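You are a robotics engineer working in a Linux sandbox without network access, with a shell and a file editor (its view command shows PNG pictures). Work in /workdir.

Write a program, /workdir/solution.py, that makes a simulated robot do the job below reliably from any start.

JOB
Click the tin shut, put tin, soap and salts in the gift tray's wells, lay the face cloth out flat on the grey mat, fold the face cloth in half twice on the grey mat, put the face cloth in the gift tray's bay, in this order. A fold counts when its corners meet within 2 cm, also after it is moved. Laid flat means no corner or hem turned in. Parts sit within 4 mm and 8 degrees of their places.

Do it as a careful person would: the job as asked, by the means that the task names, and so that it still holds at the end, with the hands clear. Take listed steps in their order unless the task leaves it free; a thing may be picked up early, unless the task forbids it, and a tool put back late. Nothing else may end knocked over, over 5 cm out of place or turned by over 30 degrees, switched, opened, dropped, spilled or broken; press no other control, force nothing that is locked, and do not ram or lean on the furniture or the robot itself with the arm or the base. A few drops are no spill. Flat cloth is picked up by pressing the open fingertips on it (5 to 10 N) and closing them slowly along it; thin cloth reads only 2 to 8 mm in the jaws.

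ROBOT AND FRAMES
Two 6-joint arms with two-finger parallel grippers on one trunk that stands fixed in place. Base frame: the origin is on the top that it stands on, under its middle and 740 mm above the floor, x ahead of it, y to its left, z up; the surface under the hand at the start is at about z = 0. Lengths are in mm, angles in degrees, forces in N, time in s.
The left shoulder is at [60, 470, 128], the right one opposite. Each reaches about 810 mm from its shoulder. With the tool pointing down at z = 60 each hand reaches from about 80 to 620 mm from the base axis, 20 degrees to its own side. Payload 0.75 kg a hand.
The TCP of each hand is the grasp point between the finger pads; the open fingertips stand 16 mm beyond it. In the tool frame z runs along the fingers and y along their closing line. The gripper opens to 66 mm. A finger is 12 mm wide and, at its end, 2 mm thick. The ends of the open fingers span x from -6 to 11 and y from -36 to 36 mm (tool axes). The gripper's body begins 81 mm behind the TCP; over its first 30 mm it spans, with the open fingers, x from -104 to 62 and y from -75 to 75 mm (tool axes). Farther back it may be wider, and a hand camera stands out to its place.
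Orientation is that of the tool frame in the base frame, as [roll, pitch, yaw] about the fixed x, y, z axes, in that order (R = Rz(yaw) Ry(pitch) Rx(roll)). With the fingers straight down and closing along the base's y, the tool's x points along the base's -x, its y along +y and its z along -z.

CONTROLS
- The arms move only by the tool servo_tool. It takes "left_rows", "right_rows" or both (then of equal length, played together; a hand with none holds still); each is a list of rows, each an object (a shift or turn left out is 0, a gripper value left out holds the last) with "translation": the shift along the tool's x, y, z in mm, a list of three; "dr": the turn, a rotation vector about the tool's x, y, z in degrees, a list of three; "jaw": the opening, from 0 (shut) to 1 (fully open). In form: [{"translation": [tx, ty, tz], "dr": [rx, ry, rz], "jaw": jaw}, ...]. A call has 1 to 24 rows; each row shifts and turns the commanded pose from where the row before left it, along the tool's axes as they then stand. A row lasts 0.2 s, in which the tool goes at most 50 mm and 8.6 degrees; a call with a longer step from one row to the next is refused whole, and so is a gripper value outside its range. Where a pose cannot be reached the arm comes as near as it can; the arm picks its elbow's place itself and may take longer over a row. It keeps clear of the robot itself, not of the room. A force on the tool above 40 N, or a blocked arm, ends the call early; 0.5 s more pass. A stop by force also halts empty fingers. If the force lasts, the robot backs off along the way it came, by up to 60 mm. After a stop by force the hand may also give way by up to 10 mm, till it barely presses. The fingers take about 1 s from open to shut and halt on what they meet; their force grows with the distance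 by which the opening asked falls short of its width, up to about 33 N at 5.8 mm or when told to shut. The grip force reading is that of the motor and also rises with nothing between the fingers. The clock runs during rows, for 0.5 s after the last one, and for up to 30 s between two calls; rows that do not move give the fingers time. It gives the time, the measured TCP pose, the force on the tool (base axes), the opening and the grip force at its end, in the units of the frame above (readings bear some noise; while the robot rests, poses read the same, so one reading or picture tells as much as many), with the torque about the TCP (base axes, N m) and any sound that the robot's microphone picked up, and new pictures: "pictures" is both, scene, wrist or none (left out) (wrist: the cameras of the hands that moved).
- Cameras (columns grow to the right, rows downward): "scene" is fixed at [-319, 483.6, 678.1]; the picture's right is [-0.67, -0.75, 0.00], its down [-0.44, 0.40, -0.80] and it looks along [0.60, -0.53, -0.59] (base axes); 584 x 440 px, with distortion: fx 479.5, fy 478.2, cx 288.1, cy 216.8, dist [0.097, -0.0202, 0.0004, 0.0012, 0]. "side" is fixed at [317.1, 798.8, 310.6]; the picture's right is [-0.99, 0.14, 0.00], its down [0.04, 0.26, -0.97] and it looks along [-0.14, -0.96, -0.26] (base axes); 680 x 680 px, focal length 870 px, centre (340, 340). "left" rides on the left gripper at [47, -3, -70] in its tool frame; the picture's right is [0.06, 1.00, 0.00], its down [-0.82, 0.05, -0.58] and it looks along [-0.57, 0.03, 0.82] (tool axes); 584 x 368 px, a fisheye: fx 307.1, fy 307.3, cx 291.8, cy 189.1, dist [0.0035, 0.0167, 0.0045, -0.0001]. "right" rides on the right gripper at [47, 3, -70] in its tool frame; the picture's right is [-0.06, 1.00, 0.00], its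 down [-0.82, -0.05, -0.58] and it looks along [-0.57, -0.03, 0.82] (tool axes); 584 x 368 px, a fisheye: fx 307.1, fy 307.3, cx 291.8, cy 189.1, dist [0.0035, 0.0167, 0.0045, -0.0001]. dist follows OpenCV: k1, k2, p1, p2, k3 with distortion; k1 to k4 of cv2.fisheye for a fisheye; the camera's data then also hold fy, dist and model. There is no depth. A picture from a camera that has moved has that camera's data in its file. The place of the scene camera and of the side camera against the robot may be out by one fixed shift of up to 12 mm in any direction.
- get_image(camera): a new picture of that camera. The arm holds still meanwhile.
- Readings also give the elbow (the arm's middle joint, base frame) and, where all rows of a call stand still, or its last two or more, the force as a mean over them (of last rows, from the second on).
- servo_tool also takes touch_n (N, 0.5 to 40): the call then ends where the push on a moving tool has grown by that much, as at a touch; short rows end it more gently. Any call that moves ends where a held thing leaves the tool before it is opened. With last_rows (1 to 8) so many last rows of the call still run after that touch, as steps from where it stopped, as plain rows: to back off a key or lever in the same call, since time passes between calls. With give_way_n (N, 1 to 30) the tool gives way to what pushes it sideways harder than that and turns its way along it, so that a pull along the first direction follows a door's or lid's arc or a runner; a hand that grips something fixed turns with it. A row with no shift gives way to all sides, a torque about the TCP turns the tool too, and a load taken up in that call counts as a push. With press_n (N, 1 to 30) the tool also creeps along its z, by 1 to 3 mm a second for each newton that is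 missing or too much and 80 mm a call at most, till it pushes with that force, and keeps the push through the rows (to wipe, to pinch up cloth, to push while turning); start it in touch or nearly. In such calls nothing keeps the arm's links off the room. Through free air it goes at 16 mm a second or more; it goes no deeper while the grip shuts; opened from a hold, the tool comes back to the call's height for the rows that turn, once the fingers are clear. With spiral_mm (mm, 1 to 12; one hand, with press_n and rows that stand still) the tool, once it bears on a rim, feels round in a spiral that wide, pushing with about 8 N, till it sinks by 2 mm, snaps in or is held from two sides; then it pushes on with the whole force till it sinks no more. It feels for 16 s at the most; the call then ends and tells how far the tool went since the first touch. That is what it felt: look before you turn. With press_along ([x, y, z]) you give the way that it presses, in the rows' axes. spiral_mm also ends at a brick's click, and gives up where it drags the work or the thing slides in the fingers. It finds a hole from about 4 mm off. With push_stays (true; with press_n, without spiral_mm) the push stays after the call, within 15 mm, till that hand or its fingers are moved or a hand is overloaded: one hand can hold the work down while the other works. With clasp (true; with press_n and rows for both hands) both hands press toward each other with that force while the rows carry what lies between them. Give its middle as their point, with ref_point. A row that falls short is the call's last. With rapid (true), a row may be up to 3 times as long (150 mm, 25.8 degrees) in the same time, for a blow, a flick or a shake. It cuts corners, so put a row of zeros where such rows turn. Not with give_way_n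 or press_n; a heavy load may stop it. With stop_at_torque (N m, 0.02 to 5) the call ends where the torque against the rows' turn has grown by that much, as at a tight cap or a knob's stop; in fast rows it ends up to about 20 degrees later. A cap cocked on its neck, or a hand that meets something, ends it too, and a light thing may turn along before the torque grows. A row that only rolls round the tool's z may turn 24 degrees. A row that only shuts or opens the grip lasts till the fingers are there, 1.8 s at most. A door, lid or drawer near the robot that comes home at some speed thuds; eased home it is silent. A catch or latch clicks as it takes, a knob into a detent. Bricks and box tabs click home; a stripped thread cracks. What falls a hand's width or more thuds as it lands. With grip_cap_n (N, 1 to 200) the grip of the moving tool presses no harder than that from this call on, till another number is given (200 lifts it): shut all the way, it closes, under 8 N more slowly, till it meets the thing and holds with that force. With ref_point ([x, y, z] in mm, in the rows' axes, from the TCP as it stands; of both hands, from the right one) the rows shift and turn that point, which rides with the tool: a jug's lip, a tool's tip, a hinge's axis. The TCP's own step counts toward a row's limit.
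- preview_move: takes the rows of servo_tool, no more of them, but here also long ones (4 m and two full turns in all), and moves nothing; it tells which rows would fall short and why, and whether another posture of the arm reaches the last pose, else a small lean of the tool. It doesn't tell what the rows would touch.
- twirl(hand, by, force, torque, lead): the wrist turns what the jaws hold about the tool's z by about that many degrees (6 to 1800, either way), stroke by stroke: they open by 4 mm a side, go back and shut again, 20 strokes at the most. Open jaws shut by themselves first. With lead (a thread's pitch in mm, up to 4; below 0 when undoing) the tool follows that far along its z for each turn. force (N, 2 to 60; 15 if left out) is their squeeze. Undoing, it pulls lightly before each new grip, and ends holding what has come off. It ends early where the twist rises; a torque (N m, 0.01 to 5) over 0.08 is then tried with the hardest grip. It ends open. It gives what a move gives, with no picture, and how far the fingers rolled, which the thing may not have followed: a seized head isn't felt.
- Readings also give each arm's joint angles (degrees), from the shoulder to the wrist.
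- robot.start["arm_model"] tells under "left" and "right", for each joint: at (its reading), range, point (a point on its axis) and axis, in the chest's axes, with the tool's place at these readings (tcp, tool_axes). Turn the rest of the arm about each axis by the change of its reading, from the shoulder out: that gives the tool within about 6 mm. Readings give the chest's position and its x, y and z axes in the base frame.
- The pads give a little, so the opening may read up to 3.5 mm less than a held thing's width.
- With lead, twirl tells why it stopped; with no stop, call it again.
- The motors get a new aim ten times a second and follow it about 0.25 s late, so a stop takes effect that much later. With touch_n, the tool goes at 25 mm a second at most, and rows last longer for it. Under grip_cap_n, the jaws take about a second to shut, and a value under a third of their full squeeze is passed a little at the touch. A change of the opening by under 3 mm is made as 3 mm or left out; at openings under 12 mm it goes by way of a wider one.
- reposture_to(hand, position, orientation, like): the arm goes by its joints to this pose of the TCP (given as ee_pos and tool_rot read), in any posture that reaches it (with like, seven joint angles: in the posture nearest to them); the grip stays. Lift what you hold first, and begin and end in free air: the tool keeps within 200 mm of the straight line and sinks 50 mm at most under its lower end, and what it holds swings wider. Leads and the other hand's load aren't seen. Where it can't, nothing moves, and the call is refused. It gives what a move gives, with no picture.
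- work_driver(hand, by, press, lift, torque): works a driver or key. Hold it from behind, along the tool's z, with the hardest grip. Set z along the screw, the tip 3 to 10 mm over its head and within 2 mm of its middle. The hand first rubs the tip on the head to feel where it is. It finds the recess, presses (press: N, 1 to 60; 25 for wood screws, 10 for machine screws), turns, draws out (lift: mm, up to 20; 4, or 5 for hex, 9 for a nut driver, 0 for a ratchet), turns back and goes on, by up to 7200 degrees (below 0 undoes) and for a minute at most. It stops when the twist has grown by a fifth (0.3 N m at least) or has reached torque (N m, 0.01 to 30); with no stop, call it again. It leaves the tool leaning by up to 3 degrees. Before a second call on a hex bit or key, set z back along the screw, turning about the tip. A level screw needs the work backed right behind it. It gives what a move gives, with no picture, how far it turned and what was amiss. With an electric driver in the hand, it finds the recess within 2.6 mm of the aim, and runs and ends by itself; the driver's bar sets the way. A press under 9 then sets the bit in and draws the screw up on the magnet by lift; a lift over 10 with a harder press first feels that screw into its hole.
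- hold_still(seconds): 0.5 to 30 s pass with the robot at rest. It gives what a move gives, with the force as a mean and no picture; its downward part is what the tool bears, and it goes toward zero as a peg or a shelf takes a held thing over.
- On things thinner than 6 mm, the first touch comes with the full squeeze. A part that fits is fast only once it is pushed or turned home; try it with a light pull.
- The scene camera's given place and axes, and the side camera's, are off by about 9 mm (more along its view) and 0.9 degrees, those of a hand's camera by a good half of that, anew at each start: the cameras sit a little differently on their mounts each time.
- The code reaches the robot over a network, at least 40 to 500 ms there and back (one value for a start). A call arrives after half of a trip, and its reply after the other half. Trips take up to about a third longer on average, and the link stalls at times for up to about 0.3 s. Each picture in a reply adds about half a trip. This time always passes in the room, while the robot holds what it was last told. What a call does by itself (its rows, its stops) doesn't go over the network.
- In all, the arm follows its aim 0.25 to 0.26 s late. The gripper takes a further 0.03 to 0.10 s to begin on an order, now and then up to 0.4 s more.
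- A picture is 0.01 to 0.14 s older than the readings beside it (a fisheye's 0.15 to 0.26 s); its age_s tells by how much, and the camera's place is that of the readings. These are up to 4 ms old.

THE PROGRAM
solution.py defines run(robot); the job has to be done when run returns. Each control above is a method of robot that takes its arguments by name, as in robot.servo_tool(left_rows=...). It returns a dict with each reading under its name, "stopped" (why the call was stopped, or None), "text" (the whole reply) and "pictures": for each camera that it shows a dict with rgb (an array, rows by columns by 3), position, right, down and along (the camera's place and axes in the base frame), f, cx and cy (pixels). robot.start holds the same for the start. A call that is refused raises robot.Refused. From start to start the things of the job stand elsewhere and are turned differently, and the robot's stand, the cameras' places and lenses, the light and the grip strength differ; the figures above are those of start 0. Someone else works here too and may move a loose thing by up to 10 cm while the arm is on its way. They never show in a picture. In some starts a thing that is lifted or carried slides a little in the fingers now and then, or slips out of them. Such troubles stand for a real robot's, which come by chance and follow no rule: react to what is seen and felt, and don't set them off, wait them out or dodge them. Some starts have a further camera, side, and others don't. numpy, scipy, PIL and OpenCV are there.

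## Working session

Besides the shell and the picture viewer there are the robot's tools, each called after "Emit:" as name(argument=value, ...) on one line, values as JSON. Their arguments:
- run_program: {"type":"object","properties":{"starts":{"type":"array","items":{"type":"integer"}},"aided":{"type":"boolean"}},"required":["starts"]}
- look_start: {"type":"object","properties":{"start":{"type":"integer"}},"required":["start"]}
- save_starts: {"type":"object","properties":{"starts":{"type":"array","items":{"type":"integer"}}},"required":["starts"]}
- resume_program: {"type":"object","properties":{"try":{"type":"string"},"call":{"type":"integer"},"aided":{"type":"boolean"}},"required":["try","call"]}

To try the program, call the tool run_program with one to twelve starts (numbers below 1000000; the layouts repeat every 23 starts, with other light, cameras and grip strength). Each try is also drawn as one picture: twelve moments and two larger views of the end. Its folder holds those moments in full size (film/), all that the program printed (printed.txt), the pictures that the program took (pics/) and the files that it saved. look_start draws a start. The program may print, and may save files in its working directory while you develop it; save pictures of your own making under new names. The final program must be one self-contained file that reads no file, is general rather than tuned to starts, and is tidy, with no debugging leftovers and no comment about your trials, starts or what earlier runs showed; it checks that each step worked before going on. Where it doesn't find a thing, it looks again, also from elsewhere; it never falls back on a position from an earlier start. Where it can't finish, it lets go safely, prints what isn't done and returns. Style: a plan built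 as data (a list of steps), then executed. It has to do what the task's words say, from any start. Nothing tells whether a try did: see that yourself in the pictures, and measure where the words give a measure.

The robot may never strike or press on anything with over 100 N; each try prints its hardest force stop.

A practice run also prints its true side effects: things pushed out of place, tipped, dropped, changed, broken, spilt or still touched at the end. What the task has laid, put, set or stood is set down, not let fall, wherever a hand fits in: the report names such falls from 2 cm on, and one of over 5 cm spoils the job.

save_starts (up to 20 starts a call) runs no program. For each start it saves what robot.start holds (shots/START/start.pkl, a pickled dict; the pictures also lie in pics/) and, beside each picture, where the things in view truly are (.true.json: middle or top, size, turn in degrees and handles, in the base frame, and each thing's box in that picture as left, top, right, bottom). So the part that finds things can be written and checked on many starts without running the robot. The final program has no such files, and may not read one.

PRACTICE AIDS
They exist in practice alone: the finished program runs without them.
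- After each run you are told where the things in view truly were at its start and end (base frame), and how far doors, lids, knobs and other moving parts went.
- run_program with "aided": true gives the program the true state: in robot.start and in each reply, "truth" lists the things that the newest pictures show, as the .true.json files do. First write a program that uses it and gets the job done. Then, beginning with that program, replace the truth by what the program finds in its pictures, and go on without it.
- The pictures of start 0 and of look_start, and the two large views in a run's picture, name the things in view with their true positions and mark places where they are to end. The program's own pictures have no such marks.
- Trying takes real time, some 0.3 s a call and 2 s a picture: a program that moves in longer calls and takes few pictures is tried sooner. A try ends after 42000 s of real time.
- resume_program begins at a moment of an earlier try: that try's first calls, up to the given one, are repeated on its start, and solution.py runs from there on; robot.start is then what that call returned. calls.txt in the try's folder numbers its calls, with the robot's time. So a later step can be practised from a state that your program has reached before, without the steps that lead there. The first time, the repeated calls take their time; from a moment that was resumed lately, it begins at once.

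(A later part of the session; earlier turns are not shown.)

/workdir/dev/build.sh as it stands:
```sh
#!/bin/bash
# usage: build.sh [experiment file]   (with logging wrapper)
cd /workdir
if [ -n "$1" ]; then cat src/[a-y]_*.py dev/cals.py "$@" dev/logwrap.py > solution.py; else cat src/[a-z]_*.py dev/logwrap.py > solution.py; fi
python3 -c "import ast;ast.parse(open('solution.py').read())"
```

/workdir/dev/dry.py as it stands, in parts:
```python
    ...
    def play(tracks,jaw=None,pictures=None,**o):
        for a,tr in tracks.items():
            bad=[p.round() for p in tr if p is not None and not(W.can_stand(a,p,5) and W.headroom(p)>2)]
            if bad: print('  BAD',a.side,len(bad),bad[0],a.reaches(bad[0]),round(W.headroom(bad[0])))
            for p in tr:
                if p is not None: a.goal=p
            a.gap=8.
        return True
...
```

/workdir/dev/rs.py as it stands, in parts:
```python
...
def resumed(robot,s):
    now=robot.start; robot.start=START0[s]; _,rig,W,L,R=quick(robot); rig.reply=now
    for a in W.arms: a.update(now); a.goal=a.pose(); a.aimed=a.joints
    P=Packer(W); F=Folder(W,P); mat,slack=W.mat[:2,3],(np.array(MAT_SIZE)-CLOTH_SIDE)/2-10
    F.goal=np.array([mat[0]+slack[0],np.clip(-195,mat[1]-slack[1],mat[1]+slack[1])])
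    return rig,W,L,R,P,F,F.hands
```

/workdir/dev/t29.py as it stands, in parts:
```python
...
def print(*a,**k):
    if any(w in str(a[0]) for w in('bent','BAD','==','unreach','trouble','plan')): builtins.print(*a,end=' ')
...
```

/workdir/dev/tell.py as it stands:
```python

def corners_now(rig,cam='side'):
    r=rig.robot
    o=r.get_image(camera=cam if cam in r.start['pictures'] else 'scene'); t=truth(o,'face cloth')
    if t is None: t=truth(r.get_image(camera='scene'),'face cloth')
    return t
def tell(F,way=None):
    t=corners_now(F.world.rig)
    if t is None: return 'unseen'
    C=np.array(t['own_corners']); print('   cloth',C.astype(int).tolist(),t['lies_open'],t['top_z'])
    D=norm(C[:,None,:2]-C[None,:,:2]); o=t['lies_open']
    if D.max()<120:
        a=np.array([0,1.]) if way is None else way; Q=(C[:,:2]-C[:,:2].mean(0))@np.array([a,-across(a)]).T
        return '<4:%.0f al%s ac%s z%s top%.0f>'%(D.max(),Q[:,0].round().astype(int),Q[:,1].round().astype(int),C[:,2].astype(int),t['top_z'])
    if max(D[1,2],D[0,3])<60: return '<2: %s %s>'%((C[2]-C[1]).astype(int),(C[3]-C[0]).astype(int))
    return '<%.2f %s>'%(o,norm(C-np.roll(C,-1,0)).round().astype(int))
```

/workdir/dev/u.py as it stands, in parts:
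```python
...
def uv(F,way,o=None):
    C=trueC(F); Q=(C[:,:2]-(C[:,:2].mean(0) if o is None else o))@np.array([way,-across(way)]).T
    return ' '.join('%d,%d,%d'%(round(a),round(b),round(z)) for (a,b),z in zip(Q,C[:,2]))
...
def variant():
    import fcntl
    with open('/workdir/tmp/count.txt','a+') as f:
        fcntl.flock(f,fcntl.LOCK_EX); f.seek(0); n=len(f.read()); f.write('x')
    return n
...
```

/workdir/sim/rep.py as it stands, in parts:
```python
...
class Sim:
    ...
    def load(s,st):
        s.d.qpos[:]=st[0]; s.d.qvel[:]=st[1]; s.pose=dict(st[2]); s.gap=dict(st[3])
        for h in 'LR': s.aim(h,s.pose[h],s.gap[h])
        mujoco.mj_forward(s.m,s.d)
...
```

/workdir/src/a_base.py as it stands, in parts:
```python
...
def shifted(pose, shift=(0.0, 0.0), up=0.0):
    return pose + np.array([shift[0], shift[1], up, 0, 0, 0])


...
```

```bash
cd /workdir && cat src/f_parts_view.py src/g_packer.py
```

```text
# ---------------------------------------------------------------- tin, lid, soap and salts in pictures

def tints(rgb, blur=0.9):
    """Redness, blueness and brightness (logarithmic) against the wood in the picture."""
    red, green, blue = np.moveaxis(np.log(cv2.GaussianBlur(rgb.astype(np.float32), (0, 0), blur) + 8), -1, 0)
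    channels = np.array([red - green, blue - green, green])
    wood = (channels[1] < -0.17) & (channels[0] > 0.05) & (green > 4.2)
    return channels - (np.median(channels[:, wood], 1) if wood.sum() > 500 else np.array([0.18, -0.35, 5.2]))[:, None, None]


def ramp(values, low, high):
    return np.clip((values - low) / (high - low), 0, 1)


def is_teal(rgb):
    red, _, _ = tints(rgb)
    return ramp(-red, 0.1, 0.8)


def is_yellow(rgb):
    red, blue, light = tints(rgb)
    return ramp(-red - 0.25 * blue - 0.7 * np.maximum(blue, 0), 0.02, 0.14) * ramp(red, -0.45, -0.3) * ramp(light, -0.9, -0.6)


def is_scrub(rgb):
    red, blue, _ = tints(rgb)
    light = cv2.medianBlur(tints(rgb)[2].astype(np.float32), 5)
    return ramp(blue, 0.02, 0.26) * ramp(light, -0.15, 0.02) * ramp(-red, -0.15, -0.05) * ramp(red, -0.45, -0.3)


def is_lilac(rgb):
    red, blue, light = tints(rgb)
    return ramp(blue, 0.04, 0.38) * ramp(red, -0.19, -0.13) * ramp(-red, -0.2, -0.1) * ramp(light, -1.2, -0.9)


def cylinder(radius, bottom, top, taper=0.0):
    return np.vstack([raised(ring_edge((0, 0), r, r / 8), z) for r, z in ((radius - taper, bottom), (radius, top))])


def rounded_box(size, radius):
    ways = unit(np.array([way for way in np.ndindex(5, 5, 5) if max(way) == 4 or min(way) == 0]) - 2.0)
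    inner = np.asarray(size) / 2 - radius
    corners = np.vstack([ways[(ways * signs >= 0).all(1)] * radius + inner * signs
                         for signs in 2 * np.array(list(np.ndindex(2, 2, 2))) - 1])
    return corners + [0, 0, size[2] / 2]


class Part:
    """A small thing of one colour. Its frame stands on the middle of its foot; the jaws take it across x."""

    def __init__(self, name, size, grip_height, solid, colour, cap=None):
        self.name, self.grip_height, self.solid, self.colour, self.cap = name, grip_height, solid, colour, cap
        self.width, self.length, self.height = size
        self.round = self.width == self.length
        self.radius = self.width / 2 if self.round else math.hypot(self.width, self.length) / 2
        self.bulk = cylinder(self.radius, 0, self.height) if self.round else solid

    def sunk(self, depth):
        """What shows of the part when it stands in a well."""
        part = copy.copy(self)
        part.solid = np.maximum(self.solid, [-np.inf, -np.inf, depth])
        return part


class PartView:
    """One part's colour in one picture. Fits come with a score from 0 to 1."""

    def __init__(self, part, camera):
        self.part, self.camera = part, camera
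        signal = part.colour(camera.rgb).astype(np.float32)
        self.mask = signal > 0.5
        self.falling = cv2.GaussianBlur(-60 * signal, (0, 0), 0.8)
        self.clear = clear_mask(camera.rgb, 2, self.mask)

    def uncapped(self, place):
        return self.clear if self.part.cap is None else self.clear & ~cover(self.camera, carry(place, self.part.cap))

    def rim(self, place):
        """Points of the solid on its outline in the picture, with the outward normals there."""
        pixels = self.camera.pixels(carry(place, self.part.solid))
        order = cv2.convexHull(pixels.astype(np.float32), returnPoints=False)[:, 0]
        order = np.r_[order, order[0]]
        sides = np.diff(pixels[order], axis=0)
        along = np.r_[0, np.cumsum(norm(sides))]
        marks = (np.arange(90) + 0.5) * along[-1] / 90
        points = np.stack([np.interp(marks, along, values) for values in self.part.solid[order].T], -1)
        return points, -across(unit(sides))[np.searchsorted(along, marks) - 1]

    def score(self, place):
        inside, clear = cover(self.camera, carry(place, self.part.solid)), self.uncapped(place)
        around = ndimage.binary_dilation(inside, iterations=max(3, round(0.12 * math.sqrt(inside.sum())))) & ~inside
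        if (inside & clear).sum() < 0.2 * max(inside.sum(), 300) or not (around & clear).any():
            return 0.0
        return float(self.mask[inside & clear].mean() - self.mask[around & clear].mean())

    def refine(self, place, rises=False, reach=24):
        """Slide and turn the part on its foot, and raise it if allowed, till its outline fits."""
        slack = np.array([30, 30, 0.01 if self.part.round else 30, 30 if rises else 0.01])
        values = np.zeros(4)

        def pixels(points, values):
            return self.camera.pixels(carry(place @ flat_frame(*values), points))

        for span in [span for span in (24, 12, 8, 5, 3, 2) if span <= reach]:
            points, normals = self.rim(place @ flat_frame(*values))
            found, weights = feel_edges(self.falling, self.uncapped(place @ flat_frame(*values)),
                                        pixels(points, values), normals, span)
            values = least_squares(lambda v: np.r_[weights * ((pixels(points, v) - found) * normals).sum(1), v / slack],
                                   values, loss="cauchy", f_scale=span / 4, max_nfev=12).x
        place = place @ flat_frame(*values)
        return place, self.score(place)

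    def near(self, place, rises=False):
        return max((self.refine(place, rises, reach) for reach in (8, 24)), key=lambda fit: fit[1])

    def search(self, ground):
        """The best fit anywhere; `ground` gives the height to stand on at a point, or None."""
        labels, _ = ndimage.label(ndimage.binary_opening(self.mask & self.clear, np.ones((3, 3))))
        fits = [(None, 0.0)]
        for label in np.argsort(-np.bincount(labels.ravel())[1:])[:10]:
            pixels, z = np.argwhere(labels == label + 1)[:, ::-1], BAY_FLOOR
            for _ in range(2):
                if z is not None:
                    points = self.camera.on_plane(pixels, z + self.part.solid[:, 2].mean())[:, :2]
                    z = ground(points.mean(0))
            if z is None:
                continue
            _, (first, second), angle = cv2.minAreaRect(points.astype(np.float32))
            place = flat_frame(*points.mean(0), angle + 90 * (first > second), z)
            if 0.2 < len(pixels) / max(cover(self.camera, carry(place, self.part.solid)).sum(), 100) < 1.8:
                fits.append(self.near(place))
        return max(fits, key=lambda fit: fit[1])


LID = Part("the lid", (52, 52, 12.5), 1.8, cylinder(25.3, 0, 12.3, 0.8), is_teal)
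TIN = Part("the open tin", (50, 50, 34), 16, cylinder(23.5, 33, 33.1), is_scrub)
SHUT_TIN = Part("the tin", (52, 52, 38.5), 17, cylinder(25.3, 26.2, 38.5, 0.8), is_teal)
SOAP = Part("the soap", (40, 60, 28), 14, rounded_box((40, 60, 28), 4), is_yellow)
SALTS = Part("the salts", (25, 25, 62), 25, cylinder(12.5, 0, 52), is_lilac, cylinder(12.5, 51, 63))
WELLS = {SHUT_TIN: (TIN_WELL, 12.0), SOAP: (SOAP_WELL, 10.0), SALTS: (SALTS_WELL, 18.0)}


# ---------------------------------------------------------------- handling tin, lid, soap and salts

class Hold:
    """A part in the jaws: its frame in the tool's, and how the camera saw it when it was taken."""

    def __init__(self, part, local, seen):
        self.part, self.local, self.seen = part, local, seen

    def pose(self, foot, yaw):
        """The hand's pose that has the part's foot at this point."""
        pose = stance(foot, foot[2], yaw)
        pose[:3] += foot - (tool_frame(pose) @ self.local)[:3, 3]
        return pose


class Packer:
    """The left hand's work with the small parts."""

    VIEWS = ((270, 60, -5), (270, -60, -5), (330, 150, -15), (330, -130, -15), (400, 0, -25), (400, 120, -30))

    def __init__(self, world):
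        self.world, self.rig, self.arm = world, world.rig, world.rig.left
        self.places = {}
        self.seated = set()

    # ------------------------------------------------------------ seeing

    def ground(self, point):
        """The height of what a part would stand on at a point; None far from the tray."""
        local = carry(inverse(self.world.tray), raised(point, 0))
        if outside_box(local, (0, 0), TRAY_SIZE) > 0:
            return 0.0 if norm(local) < 350 and norm(point[:2]) > 65 else None
        return BAY_FLOOR if outside_box(local, BAY_CENTRE, BAY_SIZE) < 0 else TRAY_TOP

    def well(self, part):
        centre, depth = WELLS[part]
        return self.world.tray @ flat_frame(*centre, 0, TRAY_TOP - depth)

    def picture(self, hold=None, search=False):
        """The newest picture; the tray's place is brought up to date from it."""
        camera = self.world.camera(self.arm)
        places = dict(self.places)
        if hold:
            places[hold.part] = self.arm.true_tool() @ hold.local
        hidden = sum(cover(camera, carry(place, part.bulk)) for part, place in places.items()) > 0
        self.tray_seen = self.world.follow_tray(camera, hidden, search)
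        self.places.update({part: self.well(part) for part in self.seated})
        return camera

    def spot(self, part, camera, hold=None):
        """Update a part's place from a picture; False if it does not show."""
        view = PartView(part, camera)
        if hold:
            view.clear &= ~ndimage.binary_dilation(hold.part.colour(camera.rgb) > 0.3, iterations=3)
        place, score = view.near(self.places[part]) if part in self.places else (None, 0.0)
        if score < 0.8:
            place, score = max((place, score), view.search(self.ground), key=lambda fit: fit[1])
        print("   spot", part.name, "%.2f" % score, None if place is None else carry(inverse(self.world.tray), place[:3, 3]))  # DEBUG
        if score > 0.55:
            self.places[part] = place
        return score > 0.55

    def find(self, *parts):
        """Look over the tray, from further places if need be, till all these parts have shown."""
        missing = set(parts)
        for distance, twist, tilt in self.VIEWS:
            if self.world.look(self.arm, carry(self.world.tray, raised(BAY_CENTRE, 0)), distance, twist, tilt):
                camera = self.picture(search=True)
                for part in (set(self.places) | missing) - self.seated:
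                    if self.tray_seen and self.spot(part, camera):
                        missing.discard(part)
                if self.tray_seen and not missing:
                    return
        raise Trouble(" and ".join(part.name for part in missing) + " could not be found")

    def in_jaws(self, part, local):
        """Where the newest picture shows the held part in the tool's frame, or None."""
        camera = Camera(self.rig.reply["pictures"][self.arm.side])
        camera.place = self.arm.mount
        seen, score = PartView(part, camera).near(local, rises=True)
        print("   in jaws", "%.2f" % score, seen[:3, 3] - local[:3, 3], self.arm.gap)  # DEBUG
        return seen if score > 0.5 and self.arm.gap > part.width - 6 else None

    # ------------------------------------------------------------ planning

    def finger_room(self, part, pose, opening):
        """How far the opened fingers stay from the other parts and from the tray's walls."""
        fingers = pose[:2] + np.outer([-1, 1], across(heading(pose[3]))) * (opening / 2 + 3)
        room = [norm(fingers - place[:2, 3]).min() - other.radius - 6 - 0.3 * (place[2, 3] + other.height - pose[2])
                for other, place in self.places.items()
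                if other is not part and place[2, 3] + other.height > pose[2] - 3
                and norm(place[:2, 3] - pose[:2]) > 15]
        if pose[2] < TRAY_TOP + 1.5:
            local = carry(inverse(self.world.tray), raised(fingers, 0))
            walls = np.maximum(-outside_box(local, BAY_CENTRE, BAY_SIZE), outside_box(local, (0, 0), TRAY_SIZE))
            room.append(walls.min() - 7)
        return min(room + [10.0])

    def best_stance(self, part, place, opening, goal=None):
        """The hand's pose for a part at `place` that also suits `goal`; a round part is not turned on the way."""
        goal = place if goal is None else goal
        spin = 0 if part.round else wrap(bearing(goal[:, 1]) - bearing(place[:, 1]), 180)
        over_walls = np.clip(TRAY_TOP + 2 - place[2, 3], part.grip_height, max(part.height - 8, part.grip_height))
        choices = []
        for more in range(0, 360, 15 if part.round else 180):
            yaw = self.arm.facing(place[:2, 3], bearing(place[:, 1]) + more)
            for height in {part.grip_height, over_walls}:
                first, last = (stance(spot[:2, 3], spot[2, 3] + height, yaw + turned)
                               for spot, turned in ((place, 0), (goal, spin)))
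                room = min(self.finger_room(part, first, opening), self.finger_room(part, last, part.width + 12))
                choices.append((abs(yaw + spin / 2 - self.arm.outward(first)) / 60 + height / 4 - room, first, last))
        for _, first, last in sorted(choices, key=lambda choice: choice[0]):
            if self.world.can_stand(self.arm, first, 20) and self.world.can_stand(self.arm, last, 20):
                return first
        if goal is place:
            raise Trouble(part.name + " is out of reach")
        return self.best_stance(part, place, opening)

    def route(self, hold, start, end):
        """A path of poses that keeps the held part and the fingers clear of the other parts."""
        foot = min((tool_frame(pose) @ hold.local)[2, 3] for pose in (start, end))
        tall = [(other, place) for other, place in self.places.items() if place[2, 3] + other.height > foot - 4]
        reach = max(hold.part.radius, hold.part.width / 2 + 12) + 5
        for side in sorted(range(-120, 121, 20), key=abs):
            middle = shifted((start + end) / 2, across(unit(end[:2] - start[:2])) * side)
            if self.world.can_stand(self.arm, middle) and all(
                    distance_to_leg(place[:2, 3], a[:2], b[:2]) > other.radius + reach
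                    for other, place in tall for a, b in ((start, middle), (middle, end))):
                return [start, middle, end]
        rise = max([place[2, 3] + other.height + 8 - foot for other, place in tall] + [0])
        return [shifted(start, up=rise), shifted(end, up=rise), end]

    def free_spot(self, part):
        """The place in the bay that is farthest from its walls and from the other parts."""
        def room(place):
            walls = -outside_box(carry(inverse(self.world.tray), place[:3, 3]), BAY_CENTRE, BAY_SIZE)
            return min([walls] + [norm(other[:2, 3] - place[:2, 3]) - 30
                                  for key, other in self.places.items() if key is not part])
        return max((self.world.tray @ flat_frame(BAY_CENTRE[0] + x, BAY_CENTRE[1] + y, 0, BAY_FLOOR)
                    for x in range(-50, 51, 25) for y in range(-50, 51, 25)), key=room)

    # ------------------------------------------------------------ acting

    def rise(self, jaw=None):
        pose = self.arm.goal
        self.rig.go(self.arm, shifted(pose, up=max(95 - pose[2], 30)), speed=120, jaw=jaw)

    def pick(self, part, goal=None):
        """Take a part after two close looks at it; None if it is not where it was or is not held."""
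        arm, opening = self.arm, min(part.width + 20, FULL_GAP)
        grasp = self.best_stance(part, self.places[part], opening, goal)
        top = self.places[part][2, 3] + part.height
        hover = shifted(grasp, heading(grasp[3]) * (-35 if part is SALTS else 0), max(85, top + 25) - grasp[2])
        self.world.travel(arm, hover, height=95, jaw=FULL_GAP, rest=2, pictures="wrist")
        for close in (False, True):
            before = self.places[part]
            if not self.spot(part, self.picture()) or norm((self.places[part] - before)[:2, 3]) > (4 if close else 15):
                self.rise()
                return None
            place = self.places[part]
            grasp[:2] = place[:2, 3]
            if not part.round:
                grasp[3] += wrap(bearing(place[:, 1]) - grasp[3], 180)
            if not close:
                self.rig.go(arm, shifted(grasp, up=top + 9 - grasp[2]), speed=90, rest=2, pictures="wrist")
        self.rig.lower(arm, grasp, (10, 4.5, 0), jaw=opening)
        self.rig.stay([arm], 3, jaw=0, pictures="wrist")
        local = inverse(arm.true_tool()) @ flat_frame(*place[:2, 3], arm.pose()[3] + 90, place[2, 3])
        local[1, 3] = 0
        seen = self.in_jaws(part, local)
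        if seen is None:
            self.let_go(part)
            return None
        del self.places[part]
        return Hold(part, local, seen)

    def let_go(self, part):
        self.rig.stay([self.arm], jaw=min(part.width + 12, FULL_GAP))
        self.rise()

    def bring(self, hold, place, rim, aside=0.0):
        """Carry the held part over `place`, or `aside` of it, a little above `rim`; False if it is lost."""
        arm, part, now = self.arm, hold.part, self.arm.goal
        yaw = now[3] + (0 if part.round else wrap(bearing(place[:, 1]) - now[3], 180))
        seated = hold.pose(place[:3, 3], yaw)
        if not self.world.can_stand(arm, seated) or self.finger_room(part, seated, part.width + 12) < 0:
            yaw = self.best_stance(part, place, part.width + 12)[3]
        point = place[:2, 3] + heading(yaw) * aside
        tops = [other[2, 3] + key.height - 6 for key, other in self.places.items()
                if aside and norm(other[:2, 3] - point) < key.radius + part.radius + 15]
        end = hold.pose(raised(point, max(rim, TRAY_TOP, *tops) + 14), yaw)
        start = shifted(now, up=max(end[2] - now[2], 0))
        return self.rig.go(arm, start, *self.route(hold, start, end), speed=90, rest=2, pictures="wrist")

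    def slide(self, hold):
        """Allow for what the part has slid in the jaws; how far it slid, or None if it is gone."""
        seen = self.in_jaws(hold.part, hold.seen) if self.arm.side in self.rig.reply["pictures"] else None
        if seen is None:
            return None
        slid = (seen - hold.seen)[:3, 3] * [1, 0, 1]
        if norm(slid) > 1.2:
            hold.local, hold.seen = frame(slid) @ hold.local, seen
        return norm(slid)

    def feel_in(self, hold, place, rim):
        """Lower the part into a seat, circling lightly on its rim; True if it got down to `place`."""
        arm = self.arm
        yaw = arm.goal[3] + (0 if hold.part.round else wrap(bearing(place[:, 1]) - arm.goal[3], 180))
        mouth, depth = hold.pose(raised(place[:2, 3], rim), yaw), rim - place[2, 3]
        circles = [shifted(mouth, heading(45 * k) * (1.2 + 0.11 * k), -2 - 0.09 * k) for k in range(16)]
        if not (self.rig.lower(arm, mouth, (9.5, 5.5, 2)) and self.rig.play(
                {arm: [mouth] + [shifted(mouth, up=-2)] * 2 + circles + [shifted(mouth, up=-5)] * 3})):
            return False
        print("   felt", arm.pose() - mouth, arm.force)  # DEBUG
        if arm.pose()[2] > mouth[2] - 2.2:
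            return False
        mouth[:2] = (mouth[:2] + arm.pose()[:2]) / 2
        self.rig.lower(arm, mouth, (-depth,))
        print("   down", arm.pose() - mouth, arm.force)  # DEBUG
        return arm.pose()[2] < mouth[2] - depth + 2.5

    def set_down(self, hold):
        """Put the held part back on the bay's floor."""
        place = self.free_spot(hold.part)
        if self.bring(hold, place, TRAY_TOP) and self.slide(hold) is not None:
            self.rig.lower(self.arm, hold.pose(place[:3, 3], self.arm.goal[3]), (6, -1))
        self.places[hold.part] = place
        self.let_go(hold.part)

    def seat(self, part):
        """The frame that a part is to get to, and the height of the rim round it."""
        if part is LID:
            tin = self.places[TIN]
            return tin @ frame([0, 0, TIN.height - 6.5]), tin[2, 3] + TIN.height
        return self.well(part), TRAY_TOP

    def deliver(self, part):
        """Carry a part into its seat, which is looked at once more on the way, and let it go."""
        hold = self.pick(part, self.seat(part)[0])
        if hold is None:
            return False
        touched = False
        for _ in range(4):
            place, rim = self.seat(part)
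            self.bring(hold, place, rim, 40 if part is LID else 0)
            slid = self.slide(hold)
            if slid is None:
                self.rise(jaw=FULL_GAP)
                return False
            camera = self.picture(hold, search=True)
            if not (self.spot(TIN, camera, hold) if part is LID else self.tray_seen) or (touched and slid > 2.5):
                break
            if norm((self.seat(part)[0] - place)[:2, 3]) > 10:
                continue
            place, rim = self.seat(part)
            if part is LID and not (self.bring(hold, place, rim) and self.slide(hold) is not None):
                continue
            if self.feel_in(hold, place, rim):
                self.let_go(part)
                return True
            touched = True
        self.set_down(hold)
        return False

    # ------------------------------------------------------------ the steps

    def press_lid(self):
        """Press the lid home with shut fingers, harder till it snaps."""
        arm, place = self.arm, self.places[SHUT_TIN]
        touch = stance(place[:2, 3], place[2, 3] + SHUT_TIN.height + 2, arm.goal[3])
        self.world.travel(arm, shifted(touch, up=25), jaw=0, rest=4)
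        self.rig.lower(arm, touch, (8, 2))
        snaps = self.rig.snaps
        for force in (14, 30):
            if self.rig.snaps == snaps:
                self.rig.stay([arm], 12, press_n=force)
        self.rise()

    def shut_tin(self):
        self.find(TIN, LID, SOAP, SALTS)
        for _ in range(5):
            snaps = self.rig.snaps
            if self.deliver(LID):
                self.places[SHUT_TIN] = self.places.pop(TIN)
                if self.rig.snaps == snaps:
                    self.press_lid()
                if self.rig.snaps > snaps:
                    return
                self.places[TIN] = self.places.pop(SHUT_TIN)
                self.places[LID] = self.places[TIN] @ frame([0, 0, TIN.height - 4])
                hold = self.pick(LID)
                if hold:
                    self.set_down(hold)
            self.find(TIN, LID)
        raise Trouble("the tin did not click shut")

    def sits_in_well(self, part):
        """Whether a close look shows the part down in its well."""
        for _ in range(2):
            pose = self.best_stance(part, self.well(part), 0)
            self.world.travel(self.arm, stance(pose[:2] - heading(pose[3]) * 30, 100, pose[3]), height=100,
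                              jaw=FULL_GAP, rest=2, pictures="wrist")
            before = self.world.tray
            camera = self.picture(search=True)
            if norm((self.world.tray - before)[:2, 3]) < 10:
                break
        place, score = PartView(part.sunk(WELLS[part][1]), camera).near(self.well(part), rises=True)
        off = inverse(self.well(part)) @ place
        print("!  sits", part.name, "%.2f" % score, off[:3, 3], "%.1f" % bearing(off[:, 0]))  # DEBUG
        return score > 0.55 and norm(off[:2, 3]) < 5 and off[2, 3] < 0.65 * WELLS[part][1]

    def find_tray(self):
        for distance, twist, tilt in self.VIEWS:
            if self.world.look(self.arm, self.world.tray[:2, 3], distance + 40, twist, tilt):
                self.picture(search=True)
                if self.tray_seen:
                    return
        raise Trouble("the gift tray could not be found")

    def wall_grip(self, shift):
        """A pose astride the bay's wall, as nearly in line with the tray's middle and the shift as may be."""
        tray, half = self.world.tray, np.array(TRAY_SIZE) / 2 - 3
        spots = [((side * half[0], y), 90) for side in (-1, 1) for y in range(-115, 11, 25)]
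        spots += [((x, -half[1]), 0) for x in range(-75, 76, 25)]
        spots = [(carry(tray, raised(local, 0))[:2], bearing(tray[:, 0]) + yaw) for local, yaw in spots]
        for point, yaw in sorted(spots, key=lambda spot: abs((spot[0] - tray[:2, 3]) @ across(shift))):
            pose = stance(point, BAY_FLOOR + 7, self.arm.facing(point, yaw, 180))
            if all(self.world.can_stand(self.arm, shifted(pose, share * shift), 30) for share in (0, 1)):
                return pose
        raise Trouble("the gift tray's wall is out of reach")

    def slide_tray(self, point):
        """Slide the tray by its wall till its middle is at that point."""
        for _ in range(4):
            self.find_tray()
            shift = point - self.world.tray[:2, 3]
            print("!  tray off", shift, "%.1f" % bearing(self.world.tray[:, 0]))  # DEBUG
            if norm(shift) < 8:
                return
            pose = self.wall_grip(shift)
            self.world.travel(self.arm, shifted(pose, up=45), jaw=26, rest=3)
            if self.rig.lower(self.arm, pose, (18, 0)):
                self.rig.stay([self.arm], 3, jaw=0)
                if self.arm.gap > 2 and self.rig.go(self.arm, shifted(pose, shift), speed=50):
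                    self.world.places[TRAY] = frame(raised(shift, 0)) @ self.world.tray
                self.rig.stay([self.arm], 2, jaw=24)
            self.rise()
        raise Trouble("the gift tray would not slide")

    def fill_well(self, part):
        for attempt in range(5):
            if attempt or part not in self.places:
                self.find(part)
            if self.deliver(part):
                self.places[part] = self.well(part)
                if self.sits_in_well(part):
                    self.seated.add(part)
                    return
            print("! again", part.name)  # DEBUG
        raise Trouble(part.name + " did not go into the well")
```

```bash
cd /workdir && sed -n 85,115p dev/y.py | cut -c1-300; cat dev/e15.py dev/t29.py dev/lib.py dev/tags.py dev/e13.py dev/mkrs.py| cut -c1-260; ls runs | tail -20; df -h /workdir | tail -1
```

```text
        p=G+(E-G)*(1-math.cos(t))/2; p[2]+=H2*math.sin(t); p[4:]=G[4:]+(E[4:]-G[4:])*np.clip((t-.3)/2.4,0,1); return safe(H,R,p,way) if t<3.1 else p
    path=[arc(t) for t in np.linspace(0,math.pi,11)[1:]]
    if not H.carry({R:path[:5]},100): print('! lost')
    print('! apex',tell(F))
    if not rig.move({R:path[5:]},speed=90,rest=2,pictures='wrist'): print('! stop')
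    print('! down2',R.gap,tell(F,way)); E=R.goal.copy(); us=np.arange(1,6)/5
    rig.play({R:[shifted(E,-D*u) for u in us]+[None]},jaw=list(gap*us),pictures='wrist'); print('! open',tell(F,way))
    rig.go(R,shifted(R.goal,way*35,12),safe(H,R,shifted(R.goal,way*40,70),way),speed=70,rest=0); print('! two',tell(F,way))
    return strip.middle+way*70,way
def pack(F,point,way,depth=24,gap=66,force=2.5):
    H=F.hands; rig=H.rig; W=F.world; left=way[1]>0; A=H.left if left else H.right
    F.find(point,14.,0.7); sq=Sheet(F.view.outline); print('! sq',sq.sides.round(),'%.1f'%sq.misfit)
    c=sq.corners[1 if left else 0]; d=unit(sq.middle-c); p=c+d*depth
    G=H.reach(A,stance(p,0,A.facing(p,bearing(d),180)),d)
    if not grab(H,{A:G},None,height=5,force=force,gap=gap,pictures='wrist'): print('! no grip')
    print('! took',tell(F,way)); g=A.goal.copy(); g[2]=0
    if not H.carry({A:[safe(H,A,shifted(g,d*a,z)) for a,z in((3,45),(25,110),(70,180),(90,235))]},90): print('! lost')
    print('! Chang',tell(F,way))
    bay=carry(W.tray,raised(BAY_CENTRE,0))[:2] if left else F.goal+[0,70]; best=None
    for k in range(4) if left else [1]:
        e=heading((bearing(W.tray[:,0]) if left else 180)+45+90*k); end=bay-e*(99-depth)
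        yaw=g[3]+wrap(bearing(e)-bearing(d)); yaw=A.facing(end,yaw)
        path=H.laying(stance(end,BAY_FLOOR*left+10,yaw),-e,180,0,175); path=[H.leaned(A,q,None,20) for q in [shifted(path[0],up=25)]+path]
        if all(q is not None for q in path):
            cost=abs(yaw-g[3])+3*max(norm(q[4:]) for q in path)
            if best is None or cost<best[0]: best=(cost,path,e)
    if best is None: raise Trouble('no way into the bay')
    _,path,e=best; w2=turn([0,0,bearing(e)-bearing(d)])[:2,:2]@way
    W.travel(A,path[0],height=225,speed=120)
    if not H.carry({A:path[1:]},90): print('! lost')
    print('! Claid',tell(F,w2)); rig.stay([A],4,jaw=gap); H.rise([A]); W.park(A); print('! bay',tell(F,w2),carry(inverse(W.tray),trueC(F))[:,:2].mean(0).round()); both_views(F)

def preview(rig,arm,poses):
    rows=[]; now=arm.read
    for p in poses:
        j=arm.posture(p)[0]-arm.offsets; t=arm.tool(j); st=inverse(now)@t; now=t
        rows.append(dict(translation=st[:3,3].tolist(),dr=turn_of(st[:3,:3]).tolist()))
    return rig.robot.preview_move(**{arm.side+'_rows':rows})
def run(robot):
    s,rig,W,L,R=quick(robot); rig.move({arm:[W.rest_pose(arm)] for arm in W.arms},speed=220,jaw=60)
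    first=True
    def ok(arm,p):
        nonlocal first
        o=preview(rig,arm,[shifted(p,heading(arm.outward(p))*40,120),shifted(p,up=40),p]); t=o['text']
        if first and 'body' in t: print('! ',list(o),t[:600]); first=False
        return 'B' if 'body' in t else 'x' if 'short' in t and 'no row' not in t.lower() else '.'
    print('! ',preview(rig,R,[stance((250,-250),60,0)])['text'][:400])
    for yaw,tilt in((0,0),(0,-12),(0,12),(180,0)):
        print('! R',yaw,tilt,' '.join('%d:'%y+''.join(ok(R,stance((x,y),8,yaw,(tilt,5))) for x in range(110,211,20)) for y in(-285,-300,-315,-330)))
    for yaw in(-45,135):
        print('! L',yaw,' '.join('%d:'%y+''.join(ok(L,stance((x,y),2,yaw)) for x in range(70,151,20)) for y in(-90,-55,-20,15)))
    print('! L1',' '.join('%d:'%y+''.join(ok(L,stance((x,y),15,-90,(0,-12))) for x in range(90,171,20)) for y in(-75,-40,-5,30)))
    print('! R1',' '.join('%d:'%y+''.join(ok(R,stance((x,y),15,90,(5,8))) for x in range(90,171,20)) for y in(-270,-285,-300,-315)))
ECHO=2500
exec(open('/workdir/dev/dry.py').read())
uv=tell=lambda *a:''; both_views=lambda F:None
import builtins
def print(*a,**k):
    if any(w in str(a[0]) for w in('bent','BAD','==','unreach','trouble','plan')): builtins.print(*a,end=' ')
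class ClothView:
    def __init__(s,*a): pass
    def corner_near(s,c,*a): return c,True
for s in (13,0,1,5,7,8,15,17,19):
    builtins.print(); print('==',s); F=dry(s); F.world.camera=lambda a:None; F.view=V(F.goal,(277,277))
    try:
        p=fold1(F); F.view=V(p,(140,280)); fold2(F)
    except Trouble as e: print('trouble',e)
import os
if os.path.exists('/workdir/tmp/m1.png'): os.remove('/workdir/tmp/m1.png')
import sys,glob,pickle,json; sys.path.insert(0,'/workdir/dev')
for _f in sorted(glob.glob('/workdir/src/[a-y]_*.py')): exec(compile(open(_f).read(),_f,'exec'))
from montage import montage
np.set_printoptions(suppress=True,linewidth=200,precision=2)
def rundir(n): return glob.glob('/workdir/runs/%03d_*'%n)[0] if isinstance(n,int) else n
def load(n):
    L=[]
    with open(rundir(n)+'/log.pkl','rb') as f:
        while True:
            try: L.append(pickle.load(f))
            except EOFError: break
    return L[0] if isinstance(L[0],list) else L
def truth(reply,name): return next((t for t in reply.get('truth',[]) if t['name']==name),None)
def bgr(a): return np.ascontiguousarray(a[...,::-1])
class FakeRobot:
    def __init__(s,start): s.start=start
def read_cal(path):
    return eval([l for l in open(path+'/trace.txt') if l.startswith('CAL')][-1][4:])
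def cam_of(L,k,side,cal):
    arm=Arm(side,L[0]['out']); o,m=cal[side[0].upper()]; arm.offsets=np.array(o); arm.mount=np.array(m); arm.update(L[k]['out'])
    c=Camera(L[k]['out']['pictures'][side]); c.place=arm.true_tool()@arm.mount; return c
def draw_view(v,im=None):
    c=v.camera; im=bgr(c.rgb).copy() if im is None else im
    for p,o in zip(c.pixels(raised(v.outline,3)),v.open): 
        x,y=np.round(p).astype(int)
        if 0<=y<im.shape[0] and 0<=x<im.shape[1]: im[y,x]=(0,255,0) if o else (0,0,255)
    for k in v.corners():
        a,b=np.round(c.pixels(raised([k.point,k.inside(30)],3))).astype(int); cv2.line(im,tuple(a),tuple(b),(255,0,0),1); cv2.putText(im,'%.1f'%k.flaw,tuple(a),0,.45,(255,255,255),1)
    return im
exec(open('/workdir/dev/lib.py').read())
# tags.py run starts cams tag1,tag2,... cols scale [half-size]: the last picture of that camera before each '! tag' line
ims=[];labs=[]; half=float(sys.argv[7]) if len(sys.argv)>7 else 200
for run,s in [(int(r),s) for r in sys.argv[1].split(',') for s in sys.argv[2].split(',')]:
    d='/workdir/runs/%03d_start%s'%(run,s); L=load(d); T=open(d+'/trace.txt').read().split('\n'); marks=[]; n=0; on=False
    for l in T:
        if l.startswith('#'): n=int(l.split()[0][1:])
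        if l.startswith('! V'): on=True
        if on and l.startswith('!'): marks.append((l[1:].split()[0],n))
    for tag in sys.argv[4].split(','):
        name,_,k=tag.partition(':'); hits=[n for t,n in marks if t==name]
        for cam in sys.argv[3].split(','):
            if len(hits)<=int(k or 0): ims.append(np.zeros((280,380,3),np.uint8)); labs.append(''); continue
            n=hits[int(k or 0)]; c=cam
            i=next(i for i in range(n,-1,-1) if c in (L[i]['out'].get('pictures') or {})); pic=L[i]['out']['pictures'][c]; im=bgr(pic['rgb'])
            if c in('side','scene'):
                C=Camera(pic); t=truth(L[i]['out'],'face cloth'); p=np.array(t['centre'] if t else [250,-150,20.]); p[2]=max(p[2],40)
                u,v=C.pixels(p); r=C.focal[0]*half/norm(p-C.place[:3,3])
                M=np.array([[190/r,0,190-u*190/r],[0,190/r,140-v*190/r]]); im=cv2.warpAffine(im,M,(380,280),flags=cv2.INTER_CUBIC)
            else: im=cv2.resize(im[38:,68:516],(380,280),interpolation=cv2.INTER_AREA)
            ims.append(im); labs.append('%d s%s #%d %s %s'%(run,s,i,tag,c[0]))
montage(ims,'/workdir/tmp/m1.png',int(sys.argv[5]),float(sys.argv[6]),labs); print(len(ims))

STARTS=[0,1,3,4,5,6,7,9,11,12,13,16]
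ONE=[('O',{}),('O',dict(kind='par',depth=57)),('U',{}),('U',dict(depth=40)),('O',dict(spin=45,lean1=25)),('U',dict(kind='par',depth=57)),
     ('U',dict(stay=False)),('U',dict(depth=57,low=95)),('U',dict(kind='edge',depth=50)),('U',dict(depth=45,zend=18)),('U',dict(low=55)),('O',dict(kind='diag',depth=38,spin=-45,sweep=30,lean1=0))]
TWO=[dict(),dict(depth=74),dict(left=False,lean0=50,b=20),dict(left=False,depth=74,lean0=50,b=20),dict(depth=45),dict(lean0=25,b=14),
     dict(depth=74,lean0=25,b=14),dict(left=False,lean0=50,b=12,depth=45),dict(depth=76,force=9),dict(lean0=25,b=14,depth=45),dict(lean0=25,b=8,zend=42),dict(b=16)]
def run(robot):
    s,rig,W,L,R=quick(robot); v=STARTS.index(s)
    P=Packer(W); F=Folder(W,P); H=F.hands
    rig.move({arm:[W.rest_pose(arm)] for arm in W.arms},speed=220,jaw=FULL_GAP)
    try:
        F.make_room(); F.lay_flat(); kind,kw=ONE[v]; print('! V',kind,kw,TWO[v])
        point=(fold_under if kind=='U' else fold_over)(F,**kw)
        F.find(point,8.,0.85); strip=Sheet(F.view.outline); print('! strip',strip.sides.round(),'%.1f'%strip.misfit)
        point,way=fold_two(F,**TWO[v]); both_views(F)
        pack(F,point,way)
    except Trouble as e: print('! trouble',e)
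ECHO=0
# writes dev/rs.py: what a resumed try needs of its start (arm model, tray place at that moment)
exec(open('/workdir/dev/lib.py').read())
out={}
for s in map(int,sys.argv[1:]):
    st=pickle.load(open(f'/workdir/shots/{s}/start.pkl','rb'))
    d={k:(v.tolist() if isinstance(v,np.ndarray) else v) for k,v in st.items() if k not in('pictures','text','truth')}
    d['pictures']={c:{k:([[[0,0,0]]] if k=='rgb' else v.tolist() if isinstance(v,np.ndarray) else v) for k,v in p.items()} for c,p in st['pictures'].items()}
    out[s]=d
open('/workdir/dev/rs.py','w').write('\nSTART0=%r\n'%out+'''
def resumed(robot,s):
    now=robot.start; robot.start=START0[s]; _,rig,W,L,R=quick(robot); rig.reply=now
    for a in W.arms: a.update(now); a.goal=a.pose(); a.aimed=a.joints
    P=Packer(W); F=Folder(W,P); mat,slack=W.mat[:2,3],(np.array(MAT_SIZE)-CLOTH_SIDE)/2-10
    F.goal=np.array([mat[0]+slack[0],np.clip(-195,mat[1]-slack[1],mat[1]+slack[1])])
    return rig,W,L,R,P,F,F.hands
''')
016_start11
016_start12
016_start13
016_start16
016_start3
016_start4
016_start5
016_start6
016_start7
016_start9
017_start13
018_start13
019_start13
020_start13
021_start13
022_start13
023_start13
024_start13
025_start13
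026_start13
/dev/vda        252G  7.0G   75G   9% /
```

```bash
cd /workdir && grep '^!' runs/025_start13/trace.txt | cut -c1-250 | tail -30; cat dev/dry.py; python3 - <<'E'
import json,glob
for s in range(20):
    T={}
    for f in glob.glob(f'/workdir/shots/{s}/pics/*.true.json'):
        for t in json.load(open(f)) if isinstance(json.load(open(f)),list) else json.load(open(f)).get('things',[]):
            T[t['name']]=t
    if s==0: print(json.dumps(T)[:2500])
    print(s,{k:(v.get('centre') or v.get('middle'),v.get('turn_deg',v.get('yaw'))) for k,v in T.items() if 'mat' in k or 'tray' in k})
E
```

```text
! V
! plan [(20, 4), (8, 12)] 72.0
! hover True [ 1.6 -0.2]
! hover True [-0.6  0. ]
! took [4.2, 4.2] [array([ 0., -7.,  4.]), array([-2.,  1.,  5.])] -27,-139,3 -265,-129,8 -256,129,5 -17,140,4
! goal True [-0.5  0. ]
! goal True [-0.5  1.6]
! apex -26,-139,3 -161,-128,100 -155,134,84 -16,140,4
! down [4.2, 4.2] [array([ 2., -1.,  6.]), array([ 2., -1., -1.])] -22,-141,3 -51,-122,22 -61,135,21 -16,137,5
! open -23,-141,3 -41,-103,56 -42,131,52 -16,137,4
! done -23,-141,3 11,-124,5 -17,145,18 -16,137,4 <0.53 [ 38 271  16 278]>
! strip [288. 138. 278. 150.] 8.1
! plan [(-20, 12)] 
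! hover False [ 0.3 -0. ]
! took [60.5] [array([-0.,  0., 26.])] -284,33,3 -270,-2,5 0,0,18 -8,0,4
# dry run of an experiment's geometry: dry.py files... ; poses are only checked, nothing is simulated
exec(open('/workdir/dev/lib.py').read())
for f in sys.argv[1:]: exec(compile(open(f).read(),f,'exec'))
def dry(s):
    st=pickle.load(open(f'/workdir/shots/{s}/start.pkl','rb')); T={}
    for f in glob.glob(f'/workdir/shots/{s}/pics/*.true.json'):
        for t in json.load(open(f))['things']: T[t['name']]=t
    rig=Rig(FakeRobot(st)); W=World(rig); t=T["gift tray's bay"]
    W.places={TRAY:flat_frame(*t['top'][:2],t['yaw'])@flat_frame(0,41,0),MAT:flat_frame(*T['grey mat']['top'][:2],0)}
    def play(tracks,jaw=None,pictures=None,**o):
        for a,tr in tracks.items():
            bad=[p.round() for p in tr if p is not None and not(W.can_stand(a,p,5) and W.headroom(p)>2)]
            if bad: print('  BAD',a.side,len(bad),bad[0],a.reaches(bad[0]),round(W.headroom(bad[0])))
            for p in tr:
                if p is not None: a.goal=p
            a.gap=8.
        return True
    rig.play=play
    for a in W.arms: a.pose=(lambda a=a:a.goal); a.goal=W.rest_pose(a)
    P=Packer(W); F=Folder(W,P)
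    def slide(p): W.places[TRAY]=frame(raised(p-W.tray[:2,3],0))@W.tray
    P.slide_tray=slide; F.make_room(); return F
class V:
    def __init__(s,c,size):
        q=box_corners(c,size); s.outline=np.vstack([line_edge(a,b,2)[:,:2] for a,b in zip(q,np.roll(q,-1,0))]); s.whole=True; s.middle=np.array(c); s.area=size[0]*size[1]
{"scrub tin": {"name": "scrub tin", "centre": [314.0, 137.0, 23.0], "size": [50.0, 50.0, 34.0], "yaw": 147.0, "tilt": 0, "foot_top_z": [6.0, 40.0], "box": [306, -4, 376, 61]}, "soap bar": {"name": "soap bar", "centre": [282.0, 269.0, 20.0], "size": [40.0, 60.0, 28.0], "yaw": 139.0, "tilt": 0, "foot_top_z": [6.0, 34.0], "box": [438, -30, 521, 62]}, "bath salt tube": {"name": "bath salt tube", "centre": [228.0, 189.0, 37.0], "size": [25.0, 25.0, 62.0], "yaw": 147.0, "tilt": 0, "foot_top_z": [6.0, 68.0], "box": [382, -97, 462, -35]}, "tin lid": {"name": "tin lid", "centre": [364.0, 220.0, 12.0], "size": [52.0, 52.0, 12.0], "yaw": 147.0, "tilt": 0, "foot_top_z": [6.0, 19.0], "box": [387, 59, 446, 120]}, "face cloth": {"name": "face cloth", "centre": [283.0, -546.0, 22.0], "corners": [[188.0, -594.0, 5.0], [314.0, -646.0, 25.0], [316.0, -409.0, 3.0], [234.0, -437.0, 30.0]], "top_z": 60.0, "own_corners": [[252.0, -615.0, 6.0], [335.0, -558.0, 3.0], [316.0, -409.0, 3.0], [188.0, -594.0, 5.0]], "lies_open": 0.33}, "grey mat": {"name": "grey mat", "top": [185.0, -160.0, 0.0], "size": [360.0, 380.0], "yaw": 90.0}, "gift tray's bay": {"name": "gift tray's bay", "top": [300.0, 209.0, 6.0], "size": [208.0, 206.0], "yaw": 147.0}, "gift tray": {"name": "gift tray", "centre": [278.0, 174.0, 12.0], "size": [220.0, 300.0, 24.0], "yaw": 147.0, "tilt": 0, "foot_top_z": [0.0, 24.0], "box": [140, -167, 574, 171]}}
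0 {'grey mat': (None, 90.0), "gift tray's bay": (None, 147.0), 'gift tray': ([278.0, 174.0, 12.0], 147.0)}
1 {'grey mat': (None, 90.0), "gift tray's bay": (None, 88.0), 'gift tray': ([256.0, 136.0, 12.0], 88.0)}
2 {'grey mat': (None, 90.0), "gift tray's bay": (None, 31.0), 'gift tray': ([286.0, 260.0, 12.0], 31.0)}
3 {'grey mat': (None, 90.0), "gift tray's bay": (None, -96.0), 'gift tray': ([250.0, 194.0, 12.0], -96.0)}
4 {'grey mat': (None, 90.0), "gift tray's bay": (None, -86.0), 'gift tray': ([196.0, 212.0, 12.0], -86.0)}
5 {'grey mat': (None, 90.0), "gift tray's bay": (None, 105.0), 'gift tray': ([287.0, 223.0, 12.0], 105.0)}
6 {'grey mat': (None, 90.0), "gift tray's bay": (None, -172.0), 'gift tray': ([234.0, 189.0, 12.0], -172.0)}
7 {'grey mat': (None, 90.0), "gift tray's bay": (None, -175.0), 'gift tray': ([253.0, 185.0, 12.0], -175.0)}
8 {'grey mat': (None, 90.0), "gift tray's bay": (None, 41.0)}
9 {'grey mat': (None, 90.0), "gift tray's bay": (None, -136.0), 'gift tray': ([255.0, 218.0, 12.0], -136.0)}
10 {'grey mat': (None, 90.0), "gift tray's bay": (None, -8.0), 'gift tray': ([269.0, 206.0, 12.0], -8.0)}
11 {'grey mat': (None, 90.0), "gift tray's bay": (None, -39.0), 'gift tray': ([263.0, 170.0, 12.0], -39.0)}
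12 {'grey mat': (None, 90.0), "gift tray's bay": (None, -75.0), 'gift tray': ([223.0, 211.0, 12.0], -75.0)}
13 {'grey mat': (None, 90.0), "gift tray's bay": (None, 40.0), 'gift tray': ([241.0, 203.0, 12.0], 40.0)}
14 {'grey mat': (None, 90.0), "gift tray's bay": (None, 146.0), 'gift tray': ([313.0, 201.0, 12.0], 146.0)}
15 {'grey mat': (None, 90.0), "gift tray's bay": (None, 45.0), 'gift tray': ([269.0, 79.0, 12.0], 45.0)}
16 {'grey mat': (None, 90.0), "gift tray's bay": (None, -102.0), 'gift tray': ([259.0, 221.0, 12.0], -102.0)}
17 {'grey mat': (None, 90.0), "gift tray's bay": (None, 135.0), 'gift tray': ([281.0, 78.0, 12.0], 135.0)}
18 {'grey mat': (None, 90.0), "gift tray's bay": (None, 91.0), 'gift tray': ([310.0, 191.0, 12.0], 91.0)}
19 {'grey mat': (None, 90.0), "gift tray's bay": (None, 111.0), 'gift tray': ([138.0, 231.0, 12.0], 111.0)}
```

```bash
cd /workdir && python3 dev/tags.py 25 13 side took,apex,down,open,done 3 1.3 170
```

```text
5
```

View /workdir/tmp/m1.png

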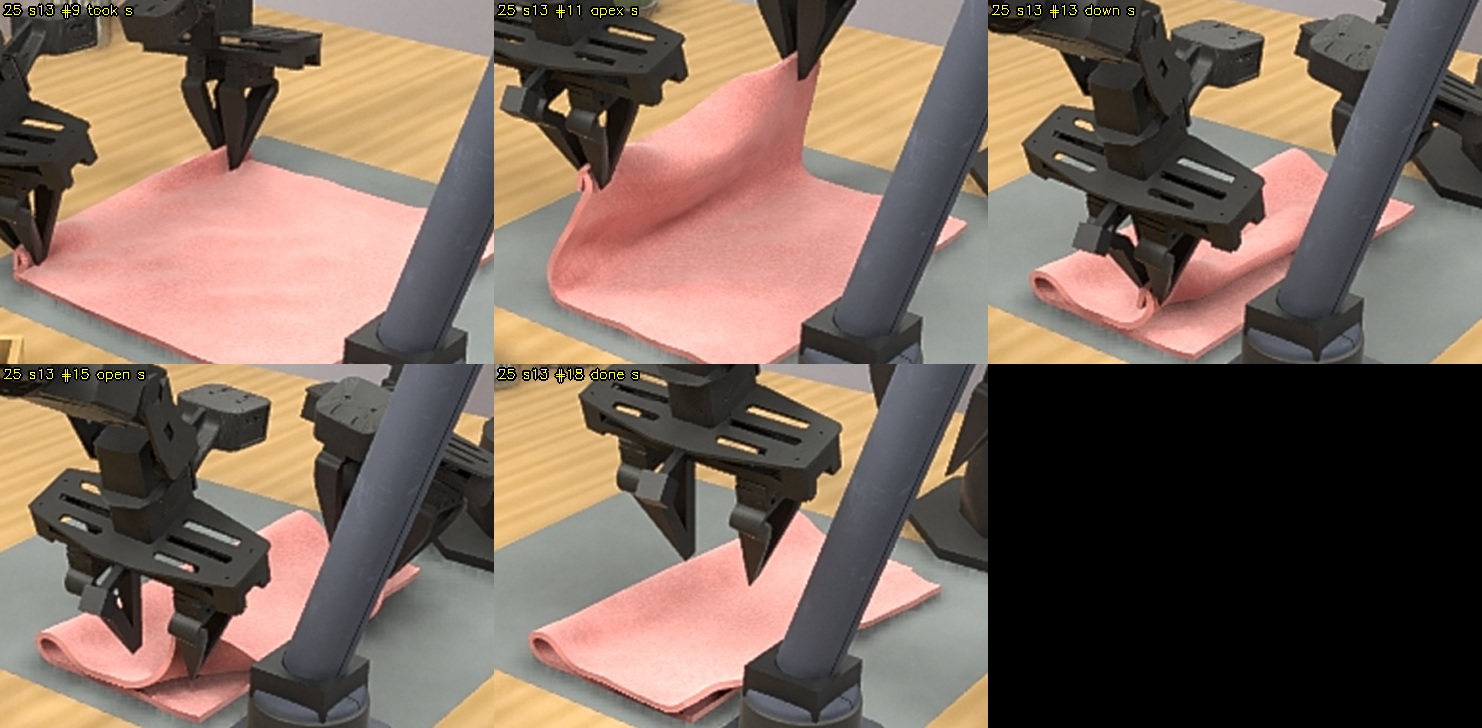

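```bash
cd /workdir && tail -22 runs/025_start13/calls.txt | cut -c1-150; cat > dev/e16.py <<'E'

def run(robot):
    rig,W,L,R,P,F,H=resumed(robot,13); n=variant(); print('! V',n)
    way=np.array([-1.,0]); arms=[L,R]; O=np.array([100.,-195]); G={a:a.goal.copy() for a in arms}
    print('! down',[G[a][:3].round() for a in arms],uv(F,way,O))
    def go(pts,jaw=None,pics=None): rig.play({a:[shifted(G[a],way*u,z) for u,z in pts] for a in arms},jaw=jaw,pictures=pics)
    if n==0:
        go([(0,0)]*5,66); print('! open',uv(F,way,O))
        go([(0,z) for z in(10,20,30,45,60,80,80)])
    if n==1:
        go([(u,0) for u in(6,13,20,27,33,33,33)],66); print('! open',uv(F,way,O))
        go([(33,z) for z in(10,20,30,45,60,80,80)])
    if n==2:
        go([(0,0)]*4+[(10,5),(20,8),(30,8),(38,8),(38,8)],66); print('! open',uv(F,way,O))
        go([(38,z) for z in(20,30,45,60,80,80)])
    print('! done',uv(F,way,O))
E
dev/build.sh dev/rs.py dev/tell.py dev/u.py dev/e16.py; : > tmp/count.txt
```

```text
47 125.3 s servo_tool
48 125.4 s get_image
49 128.5 s servo_tool
50 128.7 s get_image
51 132.0 s servo_tool
52 132.2 s get_image
53 134.0 s servo_tool
54 134.1 s get_image
55 136.8 s servo_tool
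56 136.8 s get_image
57 137.0 s get_image
58 140.9 s servo_tool
59 146.4 s servo_tool
60 149.0 s servo_tool
61 154.7 s servo_tool
62 157.5 s servo_tool
63 158.9 s servo_tool
64 160.0 s servo_tool
65 160.8 s servo_tool
66 161.6 s servo_tool
67 161.7 s get_image
68 162.9 s servo_tool
```

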